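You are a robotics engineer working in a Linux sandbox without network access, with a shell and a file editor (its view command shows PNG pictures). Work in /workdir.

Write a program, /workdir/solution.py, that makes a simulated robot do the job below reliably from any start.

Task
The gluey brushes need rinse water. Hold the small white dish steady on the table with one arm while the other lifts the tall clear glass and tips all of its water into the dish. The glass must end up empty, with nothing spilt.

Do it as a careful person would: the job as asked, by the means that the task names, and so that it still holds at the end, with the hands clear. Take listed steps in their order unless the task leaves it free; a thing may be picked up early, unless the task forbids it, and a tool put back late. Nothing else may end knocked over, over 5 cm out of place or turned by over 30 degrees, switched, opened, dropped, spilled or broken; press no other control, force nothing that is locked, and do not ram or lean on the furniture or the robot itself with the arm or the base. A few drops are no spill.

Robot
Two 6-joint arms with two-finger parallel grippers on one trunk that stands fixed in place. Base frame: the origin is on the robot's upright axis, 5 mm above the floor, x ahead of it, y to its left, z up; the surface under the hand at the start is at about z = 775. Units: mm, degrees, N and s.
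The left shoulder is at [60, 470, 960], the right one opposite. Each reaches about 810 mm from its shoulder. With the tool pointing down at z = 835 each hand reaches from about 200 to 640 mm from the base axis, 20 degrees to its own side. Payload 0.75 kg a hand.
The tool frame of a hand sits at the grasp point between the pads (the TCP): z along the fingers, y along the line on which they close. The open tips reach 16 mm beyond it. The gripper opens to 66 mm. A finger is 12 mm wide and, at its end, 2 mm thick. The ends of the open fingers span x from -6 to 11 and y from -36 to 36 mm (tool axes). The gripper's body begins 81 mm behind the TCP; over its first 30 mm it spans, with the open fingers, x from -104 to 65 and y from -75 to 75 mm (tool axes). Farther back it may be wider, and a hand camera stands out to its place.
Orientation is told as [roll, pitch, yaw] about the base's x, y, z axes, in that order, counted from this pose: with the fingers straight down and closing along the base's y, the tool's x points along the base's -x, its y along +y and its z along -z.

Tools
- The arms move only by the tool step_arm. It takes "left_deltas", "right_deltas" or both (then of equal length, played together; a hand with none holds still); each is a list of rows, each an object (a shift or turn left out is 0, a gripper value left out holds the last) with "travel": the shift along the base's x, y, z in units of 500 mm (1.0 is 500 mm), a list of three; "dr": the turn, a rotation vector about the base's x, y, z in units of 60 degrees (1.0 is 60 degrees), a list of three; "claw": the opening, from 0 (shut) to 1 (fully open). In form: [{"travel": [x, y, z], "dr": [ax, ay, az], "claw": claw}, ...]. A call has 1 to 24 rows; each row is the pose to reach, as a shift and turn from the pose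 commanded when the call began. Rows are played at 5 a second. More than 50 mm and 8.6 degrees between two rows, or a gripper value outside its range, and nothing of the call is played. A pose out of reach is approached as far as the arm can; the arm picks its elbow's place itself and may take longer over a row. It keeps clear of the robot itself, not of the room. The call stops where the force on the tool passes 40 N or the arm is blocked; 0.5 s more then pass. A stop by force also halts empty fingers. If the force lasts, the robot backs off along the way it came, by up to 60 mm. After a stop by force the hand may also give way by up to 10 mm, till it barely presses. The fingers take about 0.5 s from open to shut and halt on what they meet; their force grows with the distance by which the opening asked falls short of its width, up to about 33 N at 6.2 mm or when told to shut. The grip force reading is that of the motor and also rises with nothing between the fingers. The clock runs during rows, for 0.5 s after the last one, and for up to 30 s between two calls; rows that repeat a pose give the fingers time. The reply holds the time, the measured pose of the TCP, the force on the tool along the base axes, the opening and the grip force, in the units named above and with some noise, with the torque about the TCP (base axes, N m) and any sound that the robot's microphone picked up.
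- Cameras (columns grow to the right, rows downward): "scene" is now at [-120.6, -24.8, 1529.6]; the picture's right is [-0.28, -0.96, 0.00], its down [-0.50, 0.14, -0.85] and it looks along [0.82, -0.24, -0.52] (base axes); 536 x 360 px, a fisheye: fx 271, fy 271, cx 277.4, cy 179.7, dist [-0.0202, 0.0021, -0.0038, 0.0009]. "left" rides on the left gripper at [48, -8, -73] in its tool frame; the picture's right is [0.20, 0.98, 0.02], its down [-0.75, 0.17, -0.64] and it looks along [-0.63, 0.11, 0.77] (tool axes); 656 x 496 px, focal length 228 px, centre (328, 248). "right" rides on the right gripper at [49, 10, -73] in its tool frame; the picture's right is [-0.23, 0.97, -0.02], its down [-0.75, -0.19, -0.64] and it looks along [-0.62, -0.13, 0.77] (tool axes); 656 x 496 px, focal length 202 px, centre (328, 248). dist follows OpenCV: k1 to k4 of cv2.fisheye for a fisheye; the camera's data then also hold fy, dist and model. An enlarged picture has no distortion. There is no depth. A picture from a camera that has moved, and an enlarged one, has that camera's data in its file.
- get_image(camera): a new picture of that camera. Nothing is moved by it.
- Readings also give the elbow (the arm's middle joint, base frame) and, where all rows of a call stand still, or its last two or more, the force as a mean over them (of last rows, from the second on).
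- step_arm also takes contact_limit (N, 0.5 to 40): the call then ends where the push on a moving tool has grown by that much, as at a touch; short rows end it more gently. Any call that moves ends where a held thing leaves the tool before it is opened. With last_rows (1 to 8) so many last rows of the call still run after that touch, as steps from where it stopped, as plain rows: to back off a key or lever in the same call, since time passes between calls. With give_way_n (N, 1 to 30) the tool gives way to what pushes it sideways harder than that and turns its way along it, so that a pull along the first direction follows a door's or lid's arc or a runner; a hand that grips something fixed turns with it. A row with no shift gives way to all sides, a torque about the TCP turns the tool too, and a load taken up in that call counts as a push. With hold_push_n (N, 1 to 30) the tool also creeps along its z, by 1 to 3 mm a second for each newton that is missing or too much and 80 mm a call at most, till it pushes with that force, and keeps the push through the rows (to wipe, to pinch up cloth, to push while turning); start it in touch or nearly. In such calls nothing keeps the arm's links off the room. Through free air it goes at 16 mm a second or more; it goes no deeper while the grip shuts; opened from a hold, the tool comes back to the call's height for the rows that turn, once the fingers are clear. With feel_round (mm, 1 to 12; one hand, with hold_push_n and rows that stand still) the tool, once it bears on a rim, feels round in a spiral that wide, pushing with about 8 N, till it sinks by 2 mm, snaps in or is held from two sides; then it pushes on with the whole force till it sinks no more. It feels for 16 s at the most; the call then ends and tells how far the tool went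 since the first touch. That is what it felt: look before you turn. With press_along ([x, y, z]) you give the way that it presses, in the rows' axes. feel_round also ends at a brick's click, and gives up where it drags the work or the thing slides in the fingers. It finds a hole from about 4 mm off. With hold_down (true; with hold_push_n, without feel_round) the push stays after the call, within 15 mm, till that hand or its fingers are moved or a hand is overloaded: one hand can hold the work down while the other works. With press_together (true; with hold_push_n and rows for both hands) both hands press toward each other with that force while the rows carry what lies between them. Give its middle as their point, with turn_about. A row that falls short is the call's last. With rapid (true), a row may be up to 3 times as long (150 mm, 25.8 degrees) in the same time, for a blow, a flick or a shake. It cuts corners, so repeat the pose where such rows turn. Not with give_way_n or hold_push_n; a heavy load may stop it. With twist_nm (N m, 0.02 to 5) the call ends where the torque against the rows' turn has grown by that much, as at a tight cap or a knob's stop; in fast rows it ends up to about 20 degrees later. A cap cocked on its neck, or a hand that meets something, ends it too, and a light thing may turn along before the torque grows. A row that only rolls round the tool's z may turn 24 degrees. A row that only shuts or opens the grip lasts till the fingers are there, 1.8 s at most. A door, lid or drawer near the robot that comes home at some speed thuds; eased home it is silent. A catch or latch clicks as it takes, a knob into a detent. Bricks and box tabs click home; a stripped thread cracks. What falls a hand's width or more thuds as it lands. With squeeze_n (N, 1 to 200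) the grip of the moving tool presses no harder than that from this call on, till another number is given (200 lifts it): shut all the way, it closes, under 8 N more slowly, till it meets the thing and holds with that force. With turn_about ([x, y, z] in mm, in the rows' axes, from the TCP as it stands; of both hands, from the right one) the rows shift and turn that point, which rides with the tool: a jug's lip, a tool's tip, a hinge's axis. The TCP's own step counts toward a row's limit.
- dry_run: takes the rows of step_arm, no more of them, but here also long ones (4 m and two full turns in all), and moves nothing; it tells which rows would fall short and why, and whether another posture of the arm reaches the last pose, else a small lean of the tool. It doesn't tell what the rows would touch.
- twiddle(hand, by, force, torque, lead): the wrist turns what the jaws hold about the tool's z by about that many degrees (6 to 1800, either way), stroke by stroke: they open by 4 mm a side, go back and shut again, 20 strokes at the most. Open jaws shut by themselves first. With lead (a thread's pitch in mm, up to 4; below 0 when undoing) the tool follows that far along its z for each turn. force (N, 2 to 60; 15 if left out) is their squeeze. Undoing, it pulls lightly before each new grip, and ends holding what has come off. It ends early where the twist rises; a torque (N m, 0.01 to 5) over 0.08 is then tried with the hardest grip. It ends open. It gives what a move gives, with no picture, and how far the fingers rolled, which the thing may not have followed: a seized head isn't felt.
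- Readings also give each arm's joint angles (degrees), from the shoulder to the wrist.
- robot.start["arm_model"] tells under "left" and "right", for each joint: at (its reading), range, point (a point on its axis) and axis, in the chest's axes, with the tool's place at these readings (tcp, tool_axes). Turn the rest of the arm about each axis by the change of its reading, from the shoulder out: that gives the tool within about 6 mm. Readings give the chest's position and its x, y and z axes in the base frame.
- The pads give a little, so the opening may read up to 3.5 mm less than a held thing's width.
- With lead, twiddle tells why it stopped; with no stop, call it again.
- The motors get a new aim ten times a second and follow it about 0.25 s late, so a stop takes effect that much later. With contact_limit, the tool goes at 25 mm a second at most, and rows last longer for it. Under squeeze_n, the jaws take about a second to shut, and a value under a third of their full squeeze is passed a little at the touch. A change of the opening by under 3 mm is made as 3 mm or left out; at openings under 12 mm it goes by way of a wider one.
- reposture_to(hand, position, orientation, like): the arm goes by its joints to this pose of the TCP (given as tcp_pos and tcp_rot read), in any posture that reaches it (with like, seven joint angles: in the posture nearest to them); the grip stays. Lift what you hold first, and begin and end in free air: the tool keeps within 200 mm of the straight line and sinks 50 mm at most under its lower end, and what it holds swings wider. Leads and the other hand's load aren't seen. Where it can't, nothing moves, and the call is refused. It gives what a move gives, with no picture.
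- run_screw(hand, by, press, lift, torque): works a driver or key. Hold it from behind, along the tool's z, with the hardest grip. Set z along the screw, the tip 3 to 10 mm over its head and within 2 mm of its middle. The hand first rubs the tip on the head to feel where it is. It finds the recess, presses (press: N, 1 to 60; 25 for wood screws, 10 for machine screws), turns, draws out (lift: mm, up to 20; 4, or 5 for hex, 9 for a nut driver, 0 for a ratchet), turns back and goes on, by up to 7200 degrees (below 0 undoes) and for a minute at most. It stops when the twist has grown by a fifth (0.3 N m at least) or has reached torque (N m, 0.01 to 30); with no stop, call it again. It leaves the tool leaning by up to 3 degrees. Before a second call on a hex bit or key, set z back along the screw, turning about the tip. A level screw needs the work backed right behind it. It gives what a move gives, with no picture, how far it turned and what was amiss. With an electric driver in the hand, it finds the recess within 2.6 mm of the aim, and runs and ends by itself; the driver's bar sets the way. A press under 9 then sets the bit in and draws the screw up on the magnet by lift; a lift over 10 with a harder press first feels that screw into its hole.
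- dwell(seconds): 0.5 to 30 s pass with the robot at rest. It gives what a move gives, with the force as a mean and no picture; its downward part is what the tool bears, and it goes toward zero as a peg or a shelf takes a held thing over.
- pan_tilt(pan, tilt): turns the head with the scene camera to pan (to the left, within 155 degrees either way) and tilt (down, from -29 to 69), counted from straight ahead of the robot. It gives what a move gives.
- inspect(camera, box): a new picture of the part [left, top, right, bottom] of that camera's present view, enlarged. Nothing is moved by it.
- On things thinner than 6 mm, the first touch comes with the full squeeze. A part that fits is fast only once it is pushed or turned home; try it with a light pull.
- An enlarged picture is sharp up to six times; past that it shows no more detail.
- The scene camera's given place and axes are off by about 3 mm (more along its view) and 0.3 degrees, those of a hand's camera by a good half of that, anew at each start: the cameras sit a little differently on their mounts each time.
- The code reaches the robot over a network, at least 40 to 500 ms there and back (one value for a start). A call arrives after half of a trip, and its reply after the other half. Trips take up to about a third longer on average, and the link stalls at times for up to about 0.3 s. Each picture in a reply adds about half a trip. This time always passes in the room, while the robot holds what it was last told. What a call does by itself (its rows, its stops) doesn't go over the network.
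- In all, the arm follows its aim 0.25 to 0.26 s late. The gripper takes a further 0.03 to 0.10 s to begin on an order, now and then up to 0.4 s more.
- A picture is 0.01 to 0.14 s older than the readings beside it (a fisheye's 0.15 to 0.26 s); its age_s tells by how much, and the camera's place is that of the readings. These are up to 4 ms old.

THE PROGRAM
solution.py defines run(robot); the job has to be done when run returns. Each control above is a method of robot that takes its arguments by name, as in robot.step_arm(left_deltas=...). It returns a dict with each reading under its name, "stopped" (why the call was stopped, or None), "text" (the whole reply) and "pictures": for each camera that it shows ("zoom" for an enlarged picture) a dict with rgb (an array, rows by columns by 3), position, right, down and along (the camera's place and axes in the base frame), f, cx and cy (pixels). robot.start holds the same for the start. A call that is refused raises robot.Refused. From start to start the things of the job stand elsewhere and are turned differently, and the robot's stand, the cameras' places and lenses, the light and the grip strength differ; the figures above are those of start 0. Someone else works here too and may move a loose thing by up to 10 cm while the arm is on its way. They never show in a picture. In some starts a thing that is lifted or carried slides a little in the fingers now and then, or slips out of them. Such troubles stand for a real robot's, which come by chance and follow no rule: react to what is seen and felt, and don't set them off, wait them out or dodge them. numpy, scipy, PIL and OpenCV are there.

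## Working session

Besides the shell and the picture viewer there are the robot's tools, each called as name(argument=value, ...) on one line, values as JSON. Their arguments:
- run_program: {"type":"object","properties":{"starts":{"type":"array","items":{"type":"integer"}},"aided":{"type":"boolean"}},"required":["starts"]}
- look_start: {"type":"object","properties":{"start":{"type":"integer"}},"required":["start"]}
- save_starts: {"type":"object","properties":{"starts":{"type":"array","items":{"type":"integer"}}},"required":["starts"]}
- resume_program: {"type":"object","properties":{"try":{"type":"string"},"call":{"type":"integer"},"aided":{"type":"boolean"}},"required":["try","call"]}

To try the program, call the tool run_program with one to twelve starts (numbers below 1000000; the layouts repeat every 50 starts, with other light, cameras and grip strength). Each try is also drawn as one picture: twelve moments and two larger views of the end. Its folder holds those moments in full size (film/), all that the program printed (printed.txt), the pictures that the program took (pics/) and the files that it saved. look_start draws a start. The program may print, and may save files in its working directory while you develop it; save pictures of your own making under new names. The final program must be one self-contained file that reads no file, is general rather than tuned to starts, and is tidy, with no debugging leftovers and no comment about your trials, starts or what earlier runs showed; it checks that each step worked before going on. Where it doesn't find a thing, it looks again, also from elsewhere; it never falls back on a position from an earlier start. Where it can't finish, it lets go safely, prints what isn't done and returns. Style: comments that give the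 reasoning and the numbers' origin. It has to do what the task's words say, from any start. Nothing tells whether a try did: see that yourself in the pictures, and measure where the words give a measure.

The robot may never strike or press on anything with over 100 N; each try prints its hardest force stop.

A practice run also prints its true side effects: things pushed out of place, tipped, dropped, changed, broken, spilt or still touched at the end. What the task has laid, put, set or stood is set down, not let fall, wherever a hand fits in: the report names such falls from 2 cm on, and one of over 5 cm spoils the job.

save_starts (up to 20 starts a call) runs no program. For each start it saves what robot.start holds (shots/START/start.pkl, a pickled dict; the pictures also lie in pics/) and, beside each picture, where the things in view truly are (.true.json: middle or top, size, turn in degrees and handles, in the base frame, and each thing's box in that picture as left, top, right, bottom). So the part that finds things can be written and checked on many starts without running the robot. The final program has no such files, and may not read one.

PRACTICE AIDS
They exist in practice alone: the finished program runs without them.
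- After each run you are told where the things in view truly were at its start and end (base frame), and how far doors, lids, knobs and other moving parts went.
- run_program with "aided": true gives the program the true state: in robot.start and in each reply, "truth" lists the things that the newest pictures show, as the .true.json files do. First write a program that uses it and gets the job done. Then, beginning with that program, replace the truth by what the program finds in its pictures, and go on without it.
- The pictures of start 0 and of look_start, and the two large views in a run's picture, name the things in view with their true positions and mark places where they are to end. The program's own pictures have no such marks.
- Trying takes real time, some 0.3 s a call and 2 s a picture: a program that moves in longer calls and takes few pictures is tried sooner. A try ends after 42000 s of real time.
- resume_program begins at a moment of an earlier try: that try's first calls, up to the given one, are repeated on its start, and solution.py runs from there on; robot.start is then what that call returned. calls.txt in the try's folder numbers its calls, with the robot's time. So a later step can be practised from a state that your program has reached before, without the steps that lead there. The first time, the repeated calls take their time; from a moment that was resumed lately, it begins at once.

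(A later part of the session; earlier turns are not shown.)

```bash
cd /workdir && ls && wc -l src/*.py && cat src/c_job.py
```

```text
dev
pics
runs
shots
solution.py
src
start0
  234 src/a_motion.py
  203 src/b_vision.py
  512 src/c_job.py
  949 total


# ----------------------------------------------------------------------------------------- clearance

def block(*spans):
    grids = [np.linspace(low, high, int((high - low) // 10) + 2) for low, high in spans]
    return np.stack(np.meshgrid(*grids), axis=-1).reshape(-1, 3)


def hand_shape(opening):
    """Points that fill a hand, in its tool frame: rail, camera bracket, wrist and the wedge-shaped fingers."""
    parts = [block((-22, 22), (-75, 75), (-111, -81)), block((-104, 65), (-22, 22), (-125, -78)),
             block((-28, 28), (-28, 28), (-230, -125))]
    for back in range(0, 100, 10):
        growth = min(back / 65, 1)
        finger = block((-6 - 16 * growth, 6 + 16 * growth), (0, 2 + 30 * growth), (16 - back, 16 - back))
        parts += [(finger + [0, opening / 2, 0]) * [1, side, 1] for side in (1, -1)]
    return np.vstack(parts)


def tube(top, radius, height):
    return top + np.vstack([ring(radius, 24, -depth) for depth in np.arange(0, height + 1, 10)])


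def placed(shape, poses):
    return np.vstack([place + shape @ axes.T for place, axes in poses])


def gap(points, others):
    """The least distance between two sets of points, as far as it matters."""
    return min(cKDTree(others).query(points, distance_upper_bound=60)[0].min(), 60)


# ------------------------------------------------------------------------------------------- the job

TRIES = 6

# The dish is wider than the gripper, so it is pinched by its wall, with the fingers leaning as that
# does. They also lean along the rim, which leaves the space over the dish to the glass and the camera.
PINCH_RADIUS, WALL_LEAN, SIDE_LEAN = 41.5, 13.0, 32.0
PINCH_CLAW = 0.4  # 26 mm: a centimetre of play on either side of the wall

# The glass is taken at its middle, the fingers pointing a little down, so that the gripper's body
# (65 mm below them) clears the table.
GRASP_HEIGHT, GRASP_PITCH = 80.0, 10.0
STAND_OFF = GLASS_RADIUS + 16 + 19  # from here the tips, 16 beyond the TCP, are 19 short of the glass
LAST_LOOK = 38.0  # from here they flank it, still with a centimetre of play on either side
OVERHEAD = 150.0  # this far above the grasp the whole hand passes over the glass
CARRY_HEIGHT = 36.0  # of the glass's foot: more than the arm sags, little enough for a glass of water

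# Water that falls from above the shallow dish's rim has the speed to climb out again. So the lip comes
# down to the rim's level, where the glass may rest on it lightly, and stops short of the middle by the
# stream's throw. The heel (the foot's lowest point) stays above the brush and the scale.
LIP_HEIGHT, LIP_SHORT, HEEL_HEIGHT = 28.0, 18.0, 21.0
# The wrist stays at one height while pouring, since the shoulder sticks whenever it reverses. At this
# one the rolled gripper's rail (75 mm each way) clears the table.
WRIST_HEIGHT = 140.0
# From the left shoulder to the dish. Near full stretch the wrist straightens and the shoulder has no
# torque left to lift the glass, so the pour stays within five sixths of the arm's 810 mm.
POUR_REACH = 675.0

# A finger's depth of water reaches the lip at about 80 degrees. A thin trickle breaks into spray and a
# gush overshoots, so the glass goes briskly to level, slowly while it drains, and then well past level.
READY_TILT = 72.0
POUR_SECONDS, POUR_TILTS = [0, 1.2, 2.8, 4.6], [READY_TILT, 89, 95, 112]


def grasp_point(top, axis):
    return top - (GLASS_HEIGHT - GRASP_HEIGHT) * axis


class Job:
    def __init__(self, robot):
        self.robot = robot
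        self.state = dict(robot.start)
        self.left = Arm(self, "left", 440, tool_axes(5, GRASP_PITCH))
        self.right = Arm(self, "right", 280, tool_axes(5, 70, 45))
        self.scene = None  # the scene camera's present view
        self.table = 775.0  # nominal, until the glass has been measured
        self.glass = self.dish = None  # their tops, as the scene camera sees them
        self.drawn_by = np.zeros(3)  # how far the dish has been slid toward the left arm
        self.steady = False  # whether the right hand holds the dish
        self.held = None  # the carried glass's top and axis in the left tool frame
        self.home = None  # its top and axis, and the tool's axes, as they read when it was picked up
        self.offset, self.skew = np.zeros(3), np.eye(3)  # from the left arm's readings to the scene camera's
        self.poured = False

    def call(self, name, **arguments):
        try:
            reply = getattr(self.robot, name)(**arguments)
        except self.robot.Refused as refusal:
            raise Trouble(f"{name} was refused ({refusal})") from refusal
        self.state.update(reply)
        return reply

    # Finding things with the scene camera.

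    def look(self, camera):
        return View(self.call("get_image", camera=camera)["pictures"][camera])

    def close_up(self, point, half):
        """An enlarged scene picture that spans about half (mm) to each side of the point."""
        size = np.array(self.scene.grey.shape[::-1])
        reach = min(half * self.scene.picture["f"] / np.linalg.norm(point - self.scene.position), size.min() / 2)
        middle = np.clip(self.scene.project(point), reach, size - reach)
        box = [int(edge) for edge in (*(middle - reach), *(middle + reach))]
        return View(self.call("inspect", camera="scene", box=box)["pictures"]["zoom"])

    def glass_near(self, guess):
        top, _, score = fit(self.close_up(guess - 60 * UP, 110), GLASS_FROM_ABOVE, guess, UP, 10, 0)
        # A ring of another size would fit at a height that no glass on this table can have.
        return top if score > 0.4 and abs(top[2] - guess[2]) < 35 else None

    def dish_near(self, guess, needed=0.48):
        guess = level(guess) + (self.table + DISH_HEIGHT) * UP
        top, _, score = fit(self.close_up(guess, 90), DISH_ON_TABLE, guess, UP, np.array([8, 8, 0]), 0)
        return top if score > needed else None

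    def find(self, name, outline, height, confirm):
        """Search the table within the arms' reach, half by half; failing that, with the head turned."""
        for pan in (0, 25, -25):
            if self.scene is None or abs(self.state["head pan, tilt"][0] - pan) > 1:
                self.call("pan_tilt", pan=pan, tilt=52)
                self.scene = self.look("scene")
            guesses = []
            for side in (180, -180):
                middle = np.array([410, side + 8 * pan, self.table + height])  # a degree of pan is 8 mm there
                guesses += scan(self.close_up(middle - height / 2 * UP, 270), outline, middle, 260)
            for _, guess in sorted(guesses, key=lambda scored: -scored[0])[:3]:
                top = confirm(guess)
                if top is not None:
                    return top
        raise Trouble(f"the {name} was not found")

    def find_glass(self):
        self.glass = self.find("upright glass", glass_outline, GLASS_HEIGHT, self.glass_near)
        self.table = self.glass[2] - GLASS_HEIGHT  # its crisp rim is the best gauge of distance in view

    def find_dish(self):
        self.dish = self.find("dish", dish_outline, DISH_HEIGHT, self.dish_near)

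    # The right hand and the dish.

    def plan_pinch(self):
        """Choose the side of the dish to pinch: near the one across from the glass's lip."""
        away = level(self.dish - self.left.shoulder)
        draw = np.array([0, max(0, -away[1] - np.sqrt(max(POUR_REACH**2 - away[0]**2, 0))), 0])
        across = azimuth(away + draw) - 90
        shape, glass = hand_shape(66 * PINCH_CLAW), tube(self.glass, GLASS_RADIUS, GLASS_HEIGHT)
        for side in across + np.array([-12, -5, -20, 2, -28, 10, -36, -45, -55]):
            axes = tool_axes(side + 180, 90 - WALL_LEAN, 90) @ turn("y", SIDE_LEAN)
            pinch = self.dish + PINCH_RADIUS * heading(side)
            viewpoint = pinch + 40 * UP - 48 * unit(level(axes[:, 0]))  # the fingers hide little from here
            places = (viewpoint + 50 * UP, viewpoint, pinch + 30 * UP, pinch - 8 * UP, pinch + draw)
            poses = [(place, axes) for place in places]
            if gap(placed(shape, poses), glass) > 15 and self.right.reaches(poses):
                return side, axes, viewpoint, draw
        raise Trouble("the right hand has no way to the dish")

    def dish_from_hand(self, stages, guess, axis, spread, lean):
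        top, axis, score = fit(self.look("right"), stages, guess, axis, spread, lean)
        if score < 0.2 or np.linalg.norm(top - guess) > 3.5 * spread or angle_between(axis, UP) > 12:
            raise Trouble("the dish is not where it was")
        return top, axis

    def pinching(self):
        """The curved wall keeps the pads some 6 mm apart, a cocked one farther."""
        return 2 < self.right.reading("opening") < 11

    def pinch_dish(self):
        self.right.grip(0, rows=7, squeeze_n=8)  # firm enough to steady it, too light to lever it off the table
        if not self.pinching():
            raise Trouble("the fingers missed the dish's rim")

    def hold_dish(self):
        arm = self.right
        self.find_glass()
        self.find_dish()
        side, axes, viewpoint, draw = self.plan_pinch()
        arm.sweep(viewpoint + 50 * UP, axes, claw=PINCH_CLAW)
        arm.move(viewpoint, axes)
        top, axis = self.dish_from_hand(DISH_FROM_HAND, self.dish, UP, 10, 3)
        skew = swing(UP, axis)  # the dish stands level, so its apparent lean is the readings' error
        # The leaning tips meet the wall to one side of the TCP; 9 mm along the rim make up for that.
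        # They go only 12 mm down, since lower still the wall curves in and would cock the dish.
        to_rim = skew @ (PINCH_RADIUS * heading(side) + 9 * heading(side + 90) + 4 * UP)
        arm.move(top + to_rim + 26 * UP, skew @ axes, within=3)
        closer, _ = self.dish_from_hand(DISH_AT_FINGERS, top, axis, 3, 0)
        closer[2] = (closer[2] + top[2]) / 2  # a finger hides part of the outline, whose size gives the height
        arm.move(closer + to_rim, skew @ axes, speed=40, within=5)
        self.pinch_dish()
        if draw.any():  # the left arm cannot pour this far away, so the dish is slid toward it first
            self.slide_dish(draw)
        arm.grip(0.25)  # a dish that has been dragged sits cocked; let it settle flat, then pinch it anew
        self.pinch_dish()
        self.check_dish()

    def check_dish(self):
        seen = self.dish_near(self.dish, needed=0.38)  # the hand hides part of the outline
        self.steady = seen is not None and self.pinching()
        if not self.steady:
            raise Trouble("the dish is not in the right hand")
        self.dish = seen

    def slide_dish(self, shift):
        """Slowly, as it may hold water, and rather a little high: pressing on the rim would tip it."""
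        self.right.move(self.right.place() + shift + UP, speed=25)
        self.dish, self.drawn_by = self.dish + shift, self.drawn_by + shift

    def slide_dish_back(self):
        """Undo a slide that was more than half of the 5 cm by which a thing may end out of place."""
        if self.pinching() and np.linalg.norm(self.drawn_by) > 25:
            self.slide_dish(-self.drawn_by)

    def free_right(self):
        self.steady = False
        self.right.grip(PINCH_CLAW)
        self.right.withdraw(self.table + DISH_HEIGHT + 70)

    # The left hand and the glass.

    def obstacles(self, dish_height):
        dish = tube(level(self.dish) + (self.table + dish_height) * UP, DISH_RADIUS, dish_height)
        return np.vstack([placed(hand_shape(6), [self.right.pose()]), dish])

    def plan_grasp(self):
        """Choose the heading of the fingers: as near to straight out from the shoulder as there is room."""
        grasp = grasp_point(self.glass, UP)
        straight = azimuth(grasp - self.left.shoulder)
        shape, obstacles = hand_shape(66), self.obstacles(DISH_HEIGHT)
        for needed in (35, 20):
            for yaw in straight + np.array([0, -10, -20, 10, -30, 20, -40, -50, -60, -70]):
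                # The way in, widened by the corrections that the hand's camera may ask for.
                back, aside = grasp - (STAND_OFF + 8) * heading(yaw), 25 * heading(yaw + 90)
                places = (back + OVERHEAD * UP, back + OVERHEAD / 2 * UP,
                          back - 8 * UP + aside, back - 8 * UP - aside, grasp)
                poses = [(place, tool_axes(yaw, GRASP_PITCH)) for place in places]
                if gap(placed(shape, poses), obstacles) > needed and self.left.reaches(poses):
                    return yaw
        raise Trouble("the left hand has no way to the glass")

    def glass_from_hand(self, guess, axis, spread, sideways=(0,)):
        """The best of the fits that start from the guess, shifted toward one finger by each of sideways."""
        view, across = self.look("left"), self.left.pose()[1][:, 1]
        found = []
        for start in guess + np.outer(sideways, across):
            top, seen_axis, score = fit(view, GLASS_FROM_SIDE, start, axis, spread, 3)
            if score > 0.2 and np.linalg.norm((top - start) / spread) < 4:
                found.append((score, top, seen_axis))
        if not found:
            raise Trouble("the left hand's camera has lost the glass")
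        _, top, axis = max(found, key=lambda scored: scored[0])
        return top + 2 * across, axis  # this camera sees the middle between the pads 2 mm beside the TCP

    def approach_glass(self):
        """Bring the open fingers down and line them up on the glass. Returns its top and axis as they read."""
        arm = self.left
        self.find_glass()
        yaw = self.plan_grasp()
        planned = tool_axes(yaw, GRASP_PITCH)
        stand_off = grasp_point(self.glass, UP) - STAND_OFF * heading(yaw)
        arm.sweep(stand_off + OVERHEAD * UP, planned, claw=1)
        for height in (85, 15):  # someone may move the glass, so look before each part of the way down
            seen = self.glass_near(self.glass)
            if seen is None or np.linalg.norm(seen - self.glass) > 12:
                raise Trouble("the glass is not where it was")
            arm.move(stand_off + height * UP, planned)
        # Six degrees of error at this reach put the level hand up to 5 cm to either side.
        top, axis = self.glass_from_hand(self.glass, UP, 12, sideways=(-45, -22, 0, 22, 45))
        distance = STAND_OFF
        for _ in range(6):
            skew = swing(UP, axis)
            arm.move(grasp_point(top, axis) - distance * skew @ heading(yaw) + 3 * UP, skew @ planned, speed=60)
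            top, axis = self.glass_from_hand(top, axis, 5)
            place, axes = arm.pose()
            aside = abs((grasp_point(top, axis) - place) @ axes[:, 1])
            if distance == LAST_LOOK and aside < 2:  # the open fingers clear the glass by 2 mm a side
                break
            distance = LAST_LOOK if aside < 7 else STAND_OFF
        if aside > 7:
            raise Trouble("the left hand could not be lined up on the glass")
        return top, axis

    def take_glass(self):
        arm = self.left
        top, axis = self.approach_glass()
        axes = arm.pose()[1]
        # A pad that brushes the glass drags it along. Closing centres it, so that the next go gets round it.
        for _ in range(3):
            arm.move(grasp_point(top, axis), axes, speed=30)
            arm.grip(0, squeeze_n=200)
            top, axis = self.glass_from_hand(top, axis, 7)
            if (grasp_point(top, axis) - arm.place()) @ axes[:, 2] < 7 and self.gripping():
                break
            arm.grip(1)
        self.measure_hold(top, axis)
        top, axis = self.rim()
        self.offset, self.skew = self.glass - top, swing(axis, UP)
        self.home = self.home or (top, axis, axes)
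        arm.move(arm.place() + CARRY_HEIGHT * UP, axes, speed=50, within=8)
        self.check_hold()

    def gripping(self):
        return 52 < self.left.reading("opening") < 65

    def measure_hold(self, top, axis):
        if not self.gripping():
            raise Trouble("the glass is not between the fingers")
        top, axis = self.glass_from_hand(top, axis, 5 + 13 * np.abs(axis))  # it can slide far only lengthwise
        place, axes = self.left.pose()
        self.held = axes.T @ (top - place), axes.T @ axis

    def check_hold(self):
        self.measure_hold(*self.rim())
        # Held nearer to its mouth, the glass would drag its foot, and the lower finger would meet the dish.
        if self.held[0] @ self.held[1] < 52:
            raise Trouble("the glass has slid in the fingers")

    def rim(self, pose=None):
        """The held glass's top and axis, by the readings or with the hand at the given pose."""
        place, axes = pose or self.left.pose()
        return place + axes @ self.held[0], axes @ self.held[1]

    def carry(self, place, axes):
        """Carry the glass on an arc about the shoulder, round the dish, and check the hold on the way."""
        arm = self.left
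        place0, axes0 = arm.pose()
        arc = azimuth(place - arm.shoulder) - azimuth(place0 - arm.shoulder)
        unturned = turn("z", -arc) @ (place - arm.shoulder)
        spin = Rotation.from_matrix(turn("z", -arc) @ axes @ axes0.T).as_rotvec()

        def at(u, detour):
            waist = turn("z", u * arc + detour * np.sin(np.pi * u))
            return (arm.shoulder + waist @ ((1 - u) * (place0 - arm.shoulder) + u * unturned),
                    waist @ Rotation.from_rotvec(u * spin).as_matrix() @ axes0)

        def merit(detour):  # up to 20 mm of room are worth a detour
            room = gap(placed(shape, [at(u, detour) for u in np.linspace(0.1, 0.9, 9)]), others)
            return min(room, 20) - detour / 2

        shape = np.vstack([hand_shape(60), (tube(self.rim()[0], GLASS_RADIUS, GLASS_HEIGHT) - place0) @ axes0])
        others = self.obstacles(2 * CARRY_HEIGHT) - self.offset  # counted tall, so as not to pass over it
        detour = max(range(0, 25, 4), key=merit)
        legs = int(np.linalg.norm(place - place0) // 120) + 1
        for leg in range(legs):
            arm.follow([at((leg + u) / legs, detour) for u in eased(1.6)])
            self.check_hold()

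    def standing_pose(self, stand, height):
        """The hand's pose with the glass upright at this height over a stand such as self.home."""
        top, axis, axes = stand
        axes = swing(axes @ self.held[1], axis) @ axes
        return top - axes @ self.held[0] + height * UP, axes

    def set_down(self):
        # A sticking joint feels like the table too. But while the arm bears the glass it hangs below its
        # command, so the glass stands only once the hand is held up to that.
        self.left.touch_down()
        while self.left.sag() > 0:
            self.left.touch_down()
        self.held = None

    def put_back(self):
        if self.held is None:
            self.take_glass()
        else:
            self.roll_by(-50, 25)
            self.roll_by(-self.roll(), 30)
            self.check_hold()
        self.carry(*self.standing_pose(self.home, CARRY_HEIGHT))
        self.left.move(*self.standing_pose(self.home, CARRY_HEIGHT - 12), speed=40)
        self.set_down()

    def free_left(self):
        """Stand the glass on the table if it is still carried, let go, back off and go to rest."""
        arm = self.left
        if self.held is not None and self.gripping():
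            away = level(grasp_point(*self.rim()) + self.offset - self.dish)
            spot = level(self.dish) + unit(away) * max(np.linalg.norm(away), DISH_RADIUS + GLASS_RADIUS + 25)
            stand = spot + (self.table + GLASS_HEIGHT) * UP - self.offset, self.skew.T @ UP, arm.pose()[1]
            place, axes = self.standing_pose(stand, CARRY_HEIGHT)
            if abs(self.roll()) > 15:
                arm.move(place, speed=40)  # up first: the heel swings down as a tipped glass is righted
            else:
                place[2] = arm.place()[2]  # lifting would draw a sliding glass farther out of the fingers
            arm.move(place, axes, speed=60)
            self.set_down()
        self.held = None
        place, axes = arm.pose()
        if place[2] < self.table + GLASS_HEIGHT + 50:  # the fingers may be round the glass
            arm.grip(1)
            arm.move(place - (STAND_OFF + 4) * unit(level(axes[:, 2])) + 15 * UP, axes, speed=50)
        arm.withdraw(self.table + GRASP_HEIGHT + OVERHEAD)

    # Pouring.

    def roll(self):
        """How far the left hand is rolled about its fingers."""
        axes = self.left.pose()[1]
        return azimuth([-axes[2, 0], axes[2, 1]])

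    def pour_pose(self, roll):
        """The left hand's pose at this roll: lip toward the dish, as low as lip and heel allow."""
        def glass_at(roll):
            top, axis = self.rim((self.offset, tool_axes(yaw, pitch, roll)))
            axis = self.skew @ axis
            return top + GLASS_RADIUS * unit(axis * axis[2] - UP), axis  # the lip is the rim's lowest point

        heel = np.interp(roll, [50, 70], [CARRY_HEIGHT, HEEL_HEIGHT])
        yaw, pitch = azimuth(self.dish - self.left.shoulder), GRASP_PITCH
        for _ in range(4):  # place, yaw and pitch depend on each other, weakly
            lip, axis = glass_at(max(roll, 60))  # up to 60 degrees the glass turns on the spot, beside the dish
            place = self.dish - LIP_SHORT * unit(level(axis)) - lip
            lip, axis = glass_at(roll)
            place[2] = self.table + max(LIP_HEIGHT, heel + GLASS_HEIGHT * axis[2]) - lip[2]
            yaw = azimuth(place - self.left.shoulder)
            pitch = np.degrees(np.arcsin((self.table + WRIST_HEIGHT - place[2] - self.offset[2]) / HAND))
        return place, tool_axes(yaw, pitch, roll)

    def roll_by(self, degrees, rate):
        """Go along the pouring poses, joining them within the first half of the move."""
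        start = self.roll()
        astray = self.left.place() - self.pour_pose(start)[0]
        poses = []
        for u in eased(max(abs(degrees) / rate, np.linalg.norm(astray) / 40)):
            place, axes = self.pour_pose(start + u * degrees)
            poses.append((place + max(0, 1 - 2 * u) * astray, axes))
        self.left.follow(poses)

    def sight_rim(self):
        """Correct the left arm's readings by where the glass's mouth is seen. Returns the glass's tilt."""
        top, axis = self.rim()
        expected = top + self.offset
        seen, seen_axis, score = fit(self.close_up(expected - 20 * UP, 100), RIM, expected, self.skew @ axis, 12, 4)
        surprise = np.linalg.norm(seen - expected) if score > 0.4 else np.inf
        if surprise > 15 or not self.gripping():  # more than the arm sags over one move: has the glass slid?
            self.check_hold()
            top, axis = self.rim()
        if surprise > 50:
            raise Trouble("the glass's mouth is not where it should be")
        self.offset, self.skew = seen - top, swing(self.skew @ axis, seen_axis) @ self.skew
        return angle_between(seen_axis, UP)

    def aim(self):
        """Tip the glass to just short of pouring, with its lip seen over the dish. Returns its tilt."""
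        self.sight_rim()
        self.roll_by(45, 25)
        tilt = self.sight_rim()
        self.check_dish()
        for allowed in (3, 4, 5, 6, 8):  # friction spoils small corrections, so the demand eases
            self.roll_by(READY_TILT - tilt, 15)
            tilt = self.sight_rim()
            miss = np.linalg.norm(self.left.place() - self.pour_pose(self.roll())[0])
            if miss < allowed and abs(tilt - READY_TILT) < 3:
                return tilt
        raise Trouble("the glass's lip could not be brought over the dish")

    def pour(self):
        if not (self.steady and self.pinching()):
            self.free_right()
            self.hold_dish()
        self.take_glass()
        self.carry(*self.pour_pose(0))
        tilt = self.aim()
        # One call of 23 rows, so that no pause falls into the stream.
        tilts = np.interp(np.arange(0.2, POUR_SECONDS[-1] + 0.1, 0.2), POUR_SECONDS, POUR_TILTS)
        self.left.follow([self.pour_pose(roll) for roll in self.roll() - tilt + tilts])
        self.call("dwell", seconds=3)  # for the last drops
        if not self.gripping() or angle_between(self.skew @ self.rim()[1], UP) < 100:
            raise Trouble("the glass was not tipped past level")
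        self.poured = True

    # The whole.

    def persist(self, step):
        """Try a step until it works, each time from a standing glass and a free left hand."""
        for _ in range(TRIES - 1):
            try:
                return step()
            except Trouble as trouble:
                print(f"Trying again: {trouble}.")
                self.free_left()
        return step()

    def work(self):
        self.left.unfold()
        self.right.unfold()
        self.persist(self.pour)
        self.persist(self.put_back)

    def check_result(self):
        if not self.poured:
            raise Trouble("the water has not been poured into the dish")
        self.find_glass()
        self.find_dish()
        foot, pool = self.glass - (GLASS_HEIGHT - 10) * UP, self.dish - (DISH_HEIGHT - 12) * UP
        if shows_water(self.close_up(foot, 90), foot, GLASS_RADIUS):
            raise Trouble("the glass does not look empty")
        if not shows_water(self.close_up(pool, 90), pool, DISH_RADIUS):
            raise Trouble("no water shows in the dish")


def run(robot):
    job = Job(robot)
    undone = []
    # However far the work gets, the hands put things down and come clear.
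    for step in (job.work, job.free_left, job.slide_dish_back, job.free_right, job.check_result):
        try:
            step()
        except Trouble as trouble:
            undone.append(str(trouble))
    print(f"Not done: {'; '.join(undone)}." if undone else "Done: the glass stands empty, its water is in the dish.")
```

```bash
cd /workdir && cat src/a_motion.py
```

```text
"""Hold the small white dish with the right hand and empty the tall glass into it with the left.

The right hand pinches the dish's rim. The left takes the glass from the side, rolls it about the
fingers until its lip lies over the dish, pours, and stands it back where it was. Both things are
found by fitting their outlines to the pictures. The arms' readings are some degrees off, so each
grasp is aimed with that hand's own camera, and the pour with the scene camera, which sees lip and
dish in the same frame.

Units are mm, degrees and s, in the base frame. A vessel's pose is its "top" (the middle of its rim)
and its "axis" (pointing out of its mouth); a hand's pose is a place and a matrix of tool axes.
"""

import cv2
import numpy as np
from scipy.spatial import cKDTree
from scipy.spatial.transform import Rotation


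class Trouble(Exception):
    """A step did not work."""


# ------------------------------------------------------------------------------------------ geometry

UP = np.array([0.0, 0.0, 1.0])
FINGERS_DOWN = np.diag([-1.0, 1.0, -1.0])  # the tool's axes at roll = pitch = yaw = 0


def unit(v):
    return v / np.linalg.norm(v, axis=-1, keepdims=True)


def level(v):
    return v * [1, 1, 0]


def turn(axis, degrees):
    return Rotation.from_euler(axis, degrees, degrees=True).as_matrix()


def heading(degrees):
    return turn("z", degrees)[:, 0]


def azimuth(v):
    return np.degrees(np.arctan2(v[1], v[0]))


def angle_between(a, b):
    return np.degrees(np.arccos(np.clip(a @ b, -1, 1)))


def swing(a, b):
    """The smallest rotation that takes direction a to direction b."""
    return Rotation.align_vectors([b], [a])[0].as_matrix()


def tool_axes(yaw, pitch, roll=0.0):
    """Tool axes with the fingers heading along yaw, pitch below level, rolled about themselves."""
    return turn("z", yaw) @ turn("y", pitch - 90) @ FINGERS_DOWN @ turn("z", roll)


def eased(seconds):
    """Fractions of a move, one for each row (5 a second), with a soft start and stop against slosh."""
    rows = max(3, int(np.ceil(5 * seconds)))
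    return (1 - np.cos(np.pi * np.arange(1, rows + 1) / rows)) / 2


# ---------------------------------------------------------------------------------------------- arms

# From the robot's arm model: shoulder to elbow, elbow to wrist, wrist to TCP, and the angle by which
# the cranked upper arm leads the shoulder's reading.
UPPER_ARM, FOREARM, HAND, ELBOW_CRANK = 305.9, 300.0, 200.0, 11.3


class Arm:
    """One arm. Its six joints are waist, shoulder, elbow, forearm roll, wrist bend and tool roll."""

    def __init__(self, job, side, rest_reach, rest_axes):
        self.job, self.side = job, side
        self.shoulder = np.array([60.0, 470.0 if side == "left" else -470.0, 960.0])
        # The wrist is singular when straight, so each arm keeps to one sign of its bend: the left
        # hand is bent up from the forearm to lie level, the right one down.
        self.bend = -1 if side == "left" else 1
        # At rest the hand waits ahead of its own shoulder, above the glass and out of the camera's way.
        self.rest = self.shoulder + rest_reach * unit(level(rest_axes[:, 2])) + 90 * UP, rest_axes
        self.command = self.joints_for(*self.pose())
        # Friction and weight leave each joint off its command, by an angle that depends on the way it
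        # last turned. These rough first values (a centimetre at the hand) are measured anew by each move.
        self.lag = {1: np.array([-0.3, 0.5, -0.6, -0.3, 0.0, -0.6]),
                    -1: np.array([0.3, 2.0, 0.7, 0.3, 0.6, 0.6])}

    def reading(self, name):
        return np.array(self.job.state[f"{self.side}_{name}"])

    def place(self):
        return self.reading("tcp_pos")

    def pose(self):
        return self.place(), turn("xyz", self.reading("tcp_rot")) @ FINGERS_DOWN

    def sag(self):
        return self.pose_at(self.command)[0][2] - self.place()[2]

    def joints_for(self, place, axes):
        """Inverse kinematics with the elbow up."""
        wrist = place - HAND * axes[:, 2] - self.shoulder
        span = min(np.linalg.norm(wrist), UPPER_ARM + FOREARM - 1)
        at_elbow = np.arccos((UPPER_ARM**2 + FOREARM**2 - span**2) / (2 * UPPER_ARM * FOREARM))
        at_shoulder = np.arccos((UPPER_ARM**2 + span**2 - FOREARM**2) / (2 * UPPER_ARM * span))
        waist = azimuth(wrist)
        shoulder = angle_between(unit(wrist), UP) - np.degrees(at_shoulder) - ELBOW_CRANK
        elbow = 180 + ELBOW_CRANK - np.degrees(at_elbow)
        hand = turn("ZY", [waist, shoulder + elbow - 90]).T @ axes @ tool_axes(0, 0).T
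        s = self.bend
        return np.array([waist, shoulder, elbow,
                         azimuth([-s * hand[2, 0], s * hand[1, 0]]),
                         s * np.degrees(np.arccos(np.clip(hand[0, 0], -1, 1))),
                         azimuth([s * hand[0, 2], s * hand[0, 1]])])

    def pose_at(self, joints):
        """Forward kinematics."""
        waist, shoulder, elbow = joints[:3]
        forearm = turn("ZY", [waist, shoulder + elbow - 90])
        axes = forearm @ turn("XYX", joints[3:]) @ tool_axes(0, 0)
        upper = turn("ZY", [waist, shoulder + ELBOW_CRANK])[:, 2]
        return self.shoulder + UPPER_ARM * upper + FOREARM * forearm[:, 0] + HAND * axes[:, 2], axes

    def rows(self, poses, claw=None):
        """The poses as step_arm takes them: from the last command, in units of 500 mm and 60 degrees."""
        place0, axes0 = self.pose_at(self.command)
        rows = []
        for place, axes in poses:
            spin = Rotation.from_matrix(axes @ axes0.T).as_rotvec(degrees=True)
            rows.append({"travel": ((place - place0) / 500).tolist(), "dr": (spin / 60).tolist()})
            if claw is not None:
                rows[-1]["claw"] = claw
        return {f"{self.side}_deltas": rows}

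    def reaches(self, poses):
        """Whether the poses can be reached with room for corrections before a stop or a straight joint."""
        joints = np.array([self.joints_for(*pose) for pose in poses])
        bend = self.bend * joints[:, 4]
        if joints[:, 1].max() > 68 or joints[:, 2].min() < 32 or bend.min() < 12 or bend.max() > 100:
            return False
        if np.abs(joints[:, [3, 5]]).max() > 165:
            return False
        return "fall short" not in self.job.call("dry_run", **self.rows(poses))["text"]

    def check(self, reply):
        if reply["stopped"] or "out of reach" in reply["text"]:
            self.command = self.joints_for(*self.pose())  # a stopped arm goes on from where it is
            raise Trouble(f"the {self.side} arm stopped ({reply['stopped'] or 'out of reach'})")

    def unfold(self):
        """Go to the rest pose by the joints, which puts the wrist on its working side."""
        place, axes = self.rest
        joints = self.joints_for(place, axes)
        # The robot counts the left arm's waist and rolls mirrored, and lists an unused third joint.
        like = np.insert(joints * [self.bend, 1, 1, self.bend, 1, self.bend], 2, 0)
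        angles = Rotation.from_matrix(axes @ FINGERS_DOWN).as_euler("xyz", degrees=True)
        reply = self.job.call("reposture_to", hand=self.side, position=place.tolist(),
                              orientation=angles.tolist(), like=like.tolist())
        self.command = joints
        self.check(reply)

    def play(self, commands, claw=None, **options):
        for first in range(0, len(commands), 24):  # a call takes 24 rows
            batch = commands[first:first + 24]
            reply = self.job.call("step_arm", **self.rows(map(self.pose_at, batch), claw), **options)
            self.command = batch[-1]
            self.check(reply)

    def follow(self, poses, **options):
        """Make the readings pass through the poses, one a row, by leading each joint by its lag."""
        start = self.joints_for(*self.pose())
        at, lag, way = start, start - self.command, np.zeros(6)
        commands = [self.command]
        for pose in poses + poses[-1:]:
            step = self.joints_for(*pose) - at
            # A step worth under a millimetre at the hand is no reason to reverse a joint.
            step[np.abs(step) < [0.08, 0.12, 0.15, 0.5, 0.3, 0.5]] = 0
            at = at + step
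            way = np.where(step != 0, np.sign(step), way)
            wanted = np.select([way > 0, way < 0], [self.lag[1], self.lag[-1]], lag)
            lag = lag + np.clip(wanted - lag, -1.2, 1.2)  # spread over a few rows, so as not to jerk
            (place0, axes0), (place1, axes1) = self.pose_at(commands[-1]), self.pose_at(at - lag)
            parts = max(np.linalg.norm(place1 - place0) / 45,  # a row may be 50 mm and 8.6 degrees
                        np.degrees(Rotation.from_matrix(axes1 @ axes0.T).magnitude()) / 8)
            commands.extend(np.linspace(commands[-1], at - lag, int(parts) + 2)[1:])
        self.play(commands[1:], **options)
        end = self.joints_for(*self.pose())
        stuck = np.abs(end - start) < 0.06  # such a joint needs a little more lead than it just had
        seen = end - self.command - way * stuck * [0.1, 0.3, 0.3, 0.2, 0.2, 0.2]
        for sign in (1, -1):
            self.lag[sign] = np.where(way == sign, seen, self.lag[sign])

    def move(self, place, axes=None, speed=120, within=None):
        """Move in a straight line; with within, correct a few times until the hand is that near."""
        axes = self.pose()[1] if axes is None else axes
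        for _ in range(5):
            place0, axes0 = self.pose()
            spin = Rotation.from_matrix(axes @ axes0.T).as_rotvec()
            length = max(np.linalg.norm(place - place0), HAND * np.linalg.norm(spin))
            self.follow([(place0 + u * (place - place0), Rotation.from_rotvec(u * spin).as_matrix() @ axes0)
                         for u in eased(length / speed)])
            if within is None or np.linalg.norm(self.place() - place) < within:
                break

    def sweep(self, place, axes, **options):
        """A long move through free air, even in the joints so that the wrist never straightens."""
        start, goal = self.joints_for(*self.pose()), self.joints_for(place, axes)
        seconds = max(np.linalg.norm(place - self.place()) / 150, np.abs(goal - start).max() / 30)
        self.follow([self.pose_at(start + u * (goal - start)) for u in eased(seconds)], **options)

    def withdraw(self, height):
        """Rise to the height, then go to rest."""
        if self.place()[2] < height - 15:
            self.move(level(self.place()) + height * UP, speed=80, within=15)
        if np.linalg.norm(self.place() - self.rest[0]) > 40:
            self.sweep(*self.rest)

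    def touch_down(self):
        """Lower the command by 3 mm (a few newtons on this soft arm) until the hand stops following."""
        place, axes = self.pose_at(self.command)
        for depth in range(3, 70, 3):
            height = self.place()[2]
            self.play([self.joints_for(place - depth * UP, axes)] * 2)
            if self.place()[2] > height - 1:
                return
        raise Trouble(f"the {self.side} hand did not feel the table")

    def grip(self, claw, rows=4, **options):
        self.play([self.command] * rows, claw, **options)
```

```bash
cd /workdir && cat src/b_vision.py
```

```text
# -------------------------------------------------------------------------------------------- seeing

# The vessels' dimensions. With no depth camera, it is their size that gives their distance.
GLASS_HEIGHT, GLASS_RADIUS = 150.0, 31.0
DISH_HEIGHT, DISH_RADIUS = 29.0, 44.5
DISH_PROFILE = [(43.6, DISH_HEIGHT), (DISH_RADIUS, 27.5), (42.5, 20), (38.5, 12), (31, 5)]  # radius, height

WATER_TINT = 0.025  # a centimetre of this water takes some 5 % more red than green; half of that counts


class View:
    """A picture with its camera."""

    def __init__(self, picture):
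        self.picture = picture
        self.position = np.array(picture["position"])
        self.axes = np.array([picture["right"], picture["down"], picture["along"]])
        # Contrasts are taken as ratios, to be free of the light; the 20 keeps grain in black parts small.
        self.grey = picture["rgb"].astype(np.float32).mean(axis=2) + 20

    def project(self, points):
        x, y, z = np.moveaxis((points - self.position) @ self.axes.T, -1, 0)
        scale = self.picture["f"] / np.maximum(z, 1)
        if self.picture.get("model") == "fisheye":
            off_axis = np.maximum(np.hypot(x, y), 1e-6)
            angle = np.arctan2(off_axis, z)
            bent = angle * np.polyval([*self.picture["dist"][::-1], 1], angle**2)
            scale = self.picture["f"] * bent / off_axis
        return np.stack([self.picture["cx"] + scale * x, self.picture["cy"] + scale * y], axis=-1)

    def pixels_per_mm(self, point):
        return self.picture["f"] / max((point - self.position) @ self.axes[2], 50)


def sample(image, pixels):
    return cv2.remap(image, pixels.astype(np.float32), None, cv2.INTER_LINEAR)


# A cue takes a view and a tolerance in pixels. It gives a function that scores short strokes, given by
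# their pixels and outward normals: 1 on a clear edge of the cue's kind, 0 on none.

def any_edge(view, width):
    """An edge along the stroke, however faint: clear glass and white on white have little contrast."""
    smooth = cv2.GaussianBlur(np.log(view.grey), (0, 0), 1.2)
    dx, dy = (cv2.Sobel(smooth, cv2.CV_32F, *order, scale=1 / 8) for order in ((1, 0), (0, 1)))
    crest = cv2.Canny(np.int16(dx * 2e4), np.int16(dy * 2e4), 1, 1, L2gradient=True) > 0
    grain = max(4 * np.percentile(np.hypot(dx, dy), 30), 0.004)  # from the picture's blank parts
    weight = crest / (dx**2 + dy**2 + grain**2) * width * np.sqrt(2 * np.pi)
    # Directions as doubled angles, so that the two flanks of a line add up under the blur.
    doubled = np.float32(np.dstack([(dx**2 - dy**2) * weight, 2 * dx * dy * weight]))
    field = cv2.GaussianBlur(doubled, (0, 0), width)

    def score(pixels, normals):
        nx, ny = np.moveaxis(normals, -1, 0)
        found = sample(field, pixels)
        return np.tanh(np.maximum(found[..., 0] * (nx**2 - ny**2) + found[..., 1] * 2 * nx * ny, -0.2))
    return score


def outermost_edge(view, width):
    """An edge with none beside it on the outside: a glass wall shows many lines within its outline."""
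    edge = any_edge(view, width)
    return lambda pixels, normals: (edge(pixels, normals)
                                    - 0.7 * np.maximum(edge(pixels + 3 * width * normals, normals), 0))


def contrast(view, width):
    """How much darker the inside of a stroke is than its outside; 0 beyond the picture's border."""
    grey = cv2.GaussianBlur(view.grey, (0, 0), 0.7 * width)

    def step(pixels, normals):
        outside, inside = (sample(grey, pixels + side * width * normals) for side in (1, -1))
        return (outside - inside) / (outside + inside + 1) * (np.minimum(outside, inside) > 19)
    return step


def strong_edge(view, width):
    """A step either way: the dish is darker than the table but lighter than its own shadow."""
    step = contrast(view, width)
    return lambda pixels, normals: np.tanh(np.abs(step(pixels, normals)) / 0.1)


def crisp_edge(view, width):
    """A sudden step between light parts: from close by, the dish's shading and a finger are steps too."""
    fine, coarse = contrast(view, width), contrast(view, 2 * width)
    darkest = cv2.erode(view.grey, None, iterations=int(2 * width) + 1)
    light = np.float32(darkest > 0.45 * np.percentile(view.grey, 90))  # between black finger and white table

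    def score(pixels, normals):
        sudden = 2 * np.abs(fine(pixels, normals)) - np.abs(coarse(pixels, normals))  # 0 on an even slope
        return np.tanh(np.maximum(sudden, 0) / 0.07) * sample(light, pixels)
    return score


def dark_band_edge(view, width):
    """A step into the dark: seen from above, the glass's rim is a dark band."""
    step = contrast(view, width)
    return lambda pixels, normals: np.tanh(np.maximum(step(pixels, normals), 0) / 0.2)


def ring(radius, strokes, height=0.0):
    angle = np.linspace(np.pi, -np.pi, strokes + 1)
    return np.stack([radius * np.cos(angle), radius * np.sin(angle), np.full_like(angle, height)], axis=1)


# An outline gives the lines of a vessel that an eye sees, clockwise about what they enclose. Its frame
# has its origin at the vessel's top, z along its axis and x toward the eye.

def dish_outline(eye):
    rings = np.vstack([ring(radius, 72, height - DISH_HEIGHT) for radius, height in DISH_PROFILE])
    seen = (rings - eye)[:, :2] * (eye[2] / (eye[2] - rings[:, 2:]))
    hull = cv2.convexHull(seen.astype(np.float32), returnPoints=False)[:, 0]
    return [rings[np.append(hull, hull[0])]]


def rim_outline(eye):
    """The outer and the inner edge of the glass's 2 mm rim."""
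    order = 1 if eye[2] > 0 else -1
    return [ring(GLASS_RADIUS + 1, 48)[::order], ring(GLASS_RADIUS - 1, 48)[::-order]]


def glass_outline(eye):
    """The glass's rim and its two sides, which taper slightly toward the foot."""
    cosine = min(GLASS_RADIUS / eye[0], 1)
    radius, height = np.linspace([GLASS_RADIUS + 0.5, -5], [GLASS_RADIUS - 1, 5 - GLASS_HEIGHT], 27).T
    side = np.stack([radius * cosine, radius * np.sqrt(1 - cosine**2), height], axis=1)
    return [ring(GLASS_RADIUS, 44)[::1 if eye[2] > 0 else -1], side, side[::-1] * [1, -1, 1]]


# The stages of a fit, from coarse to fine: outline, cue and tolerance in mm.
# A dish that is known to a few millimetres needs no coarse stages, which a hand's edges mislead.
DISH_ON_TABLE = [(dish_outline, strong_edge, 1.2), (dish_outline, strong_edge, 0.5)]
DISH_AT_FINGERS = [(dish_outline, crisp_edge, 1), (dish_outline, crisp_edge, 0.5)]
DISH_FROM_HAND = [(dish_outline, any_edge, 4), (dish_outline, any_edge, 2)] + DISH_AT_FINGERS
RIM = [(rim_outline, any_edge, 4), (rim_outline, any_edge, 2),
       (rim_outline, dark_band_edge, 1), (rim_outline, dark_band_edge, 0.5)]
GLASS = [(glass_outline, any_edge, 4), (glass_outline, any_edge, 2)]
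GLASS_FROM_ABOVE = GLASS + RIM[2:]
GLASS_FROM_SIDE = GLASS + [(glass_outline, outermost_edge, 0.9), (glass_outline, outermost_edge, 0.6)]


def frames_facing(eye, tops, axes):
    across = unit(np.cross(axes, eye - tops))
    return np.stack([np.cross(across, axes), across, axes], axis=-2)


def trace(view, outline, tops, axes):
    """The outline's strokes in the picture, as pixels and outward normals, for many poses at once."""
    frames = frames_facing(view.position, tops, axes)
    lines = outline(frames[0] @ (view.position - tops[0]))
    pixels = [view.project(tops[:, None] + line @ frames) for line in lines]
    strokes = np.hstack([np.diff(p, axis=1) for p in pixels])
    return np.hstack([(p[:, 1:] + p[:, :-1]) / 2 for p in pixels]), unit(strokes[..., ::-1] * [1, -1] + 1e-9)


def fit(view, stages, top, axis, spread, lean):
    """The top and axis that match the picture best, and their score, by differential evolution.

    The search starts about the given pose, uncertain by spread (mm, one or one per axis) and lean
    (degrees). The score is roughly the share of the outline that is clearly seen.
    """
    dice = np.random.default_rng(0)
    sideways = frames_facing(view.position, top, axis)[:2] * np.radians(lean)
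    guesses = np.vstack([np.zeros(5), dice.normal(size=(6000, 5))])
    for outline, cue, width in stages:
        score = cue(view, max(width * view.pixels_per_mm(top), 1.0))
        for _ in range(7):
            tops, axes = top + guesses[:, :3] * spread, unit(axis + guesses[:, 3:] @ sideways)
            scores = score(*trace(view, outline, tops, axes)).mean(axis=1)
            # A weak pull toward the expected pose settles ties in the coarse stages.
            ranks = np.argsort(0.0003 * width**2 * (guesses**2).sum(axis=1) - scores)[:50]
            best = guesses[ranks]
            a, b, c = best[dice.integers(len(best), size=(3, 500))]
            # Distance shows least in a picture, so the guesses are stirred most along the line of sight.
            stir = dice.normal(size=a.shape) * 0.02
            stir[:, :3] += dice.normal(size=(len(a), 1)) * (top - view.position) / 400 / np.max(spread)
            guesses = np.vstack([best, a + 0.6 * (b - c) + width * stir])
    return tops[ranks[0]], axes[ranks[0]], scores[ranks[0]]


def scan(view, outline, middle, half):
    """The three likeliest (score, top) of an upright vessel in a level square about middle."""
    steps = np.arange(-half, half, 4.0)
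    tops = middle + np.stack(np.meshgrid(steps, steps, [0]), axis=-1).reshape(-1, 3)
    tops = np.vstack([middle, tops])
    scores = any_edge(view, 2.0)(*trace(view, outline, tops, np.broadcast_to(UP, tops.shape))).mean(axis=1)
    found = []
    for _ in range(3):
        best = scores.argmax()
        found.append((scores[best], tops[best]))
        scores[np.linalg.norm(tops - tops[best], axis=1) < 30] = -1
    return found


def shows_water(view, middle, radius):
    """Whether the bottom of a vessel of this radius is tinted against the table around it."""
    def tint(radii):
        pixels = view.project(middle + np.array([ring(r, 40) for r in radii]))
        rgb = sample(view.picture["rgb"].astype(np.float32), pixels) + 1
        return np.median(np.log(rgb[..., 1] / rgb[..., 0]))
    return tint([6, 12, 18]) - tint([radius + 12, radius + 16]) > WATER_TINT
```

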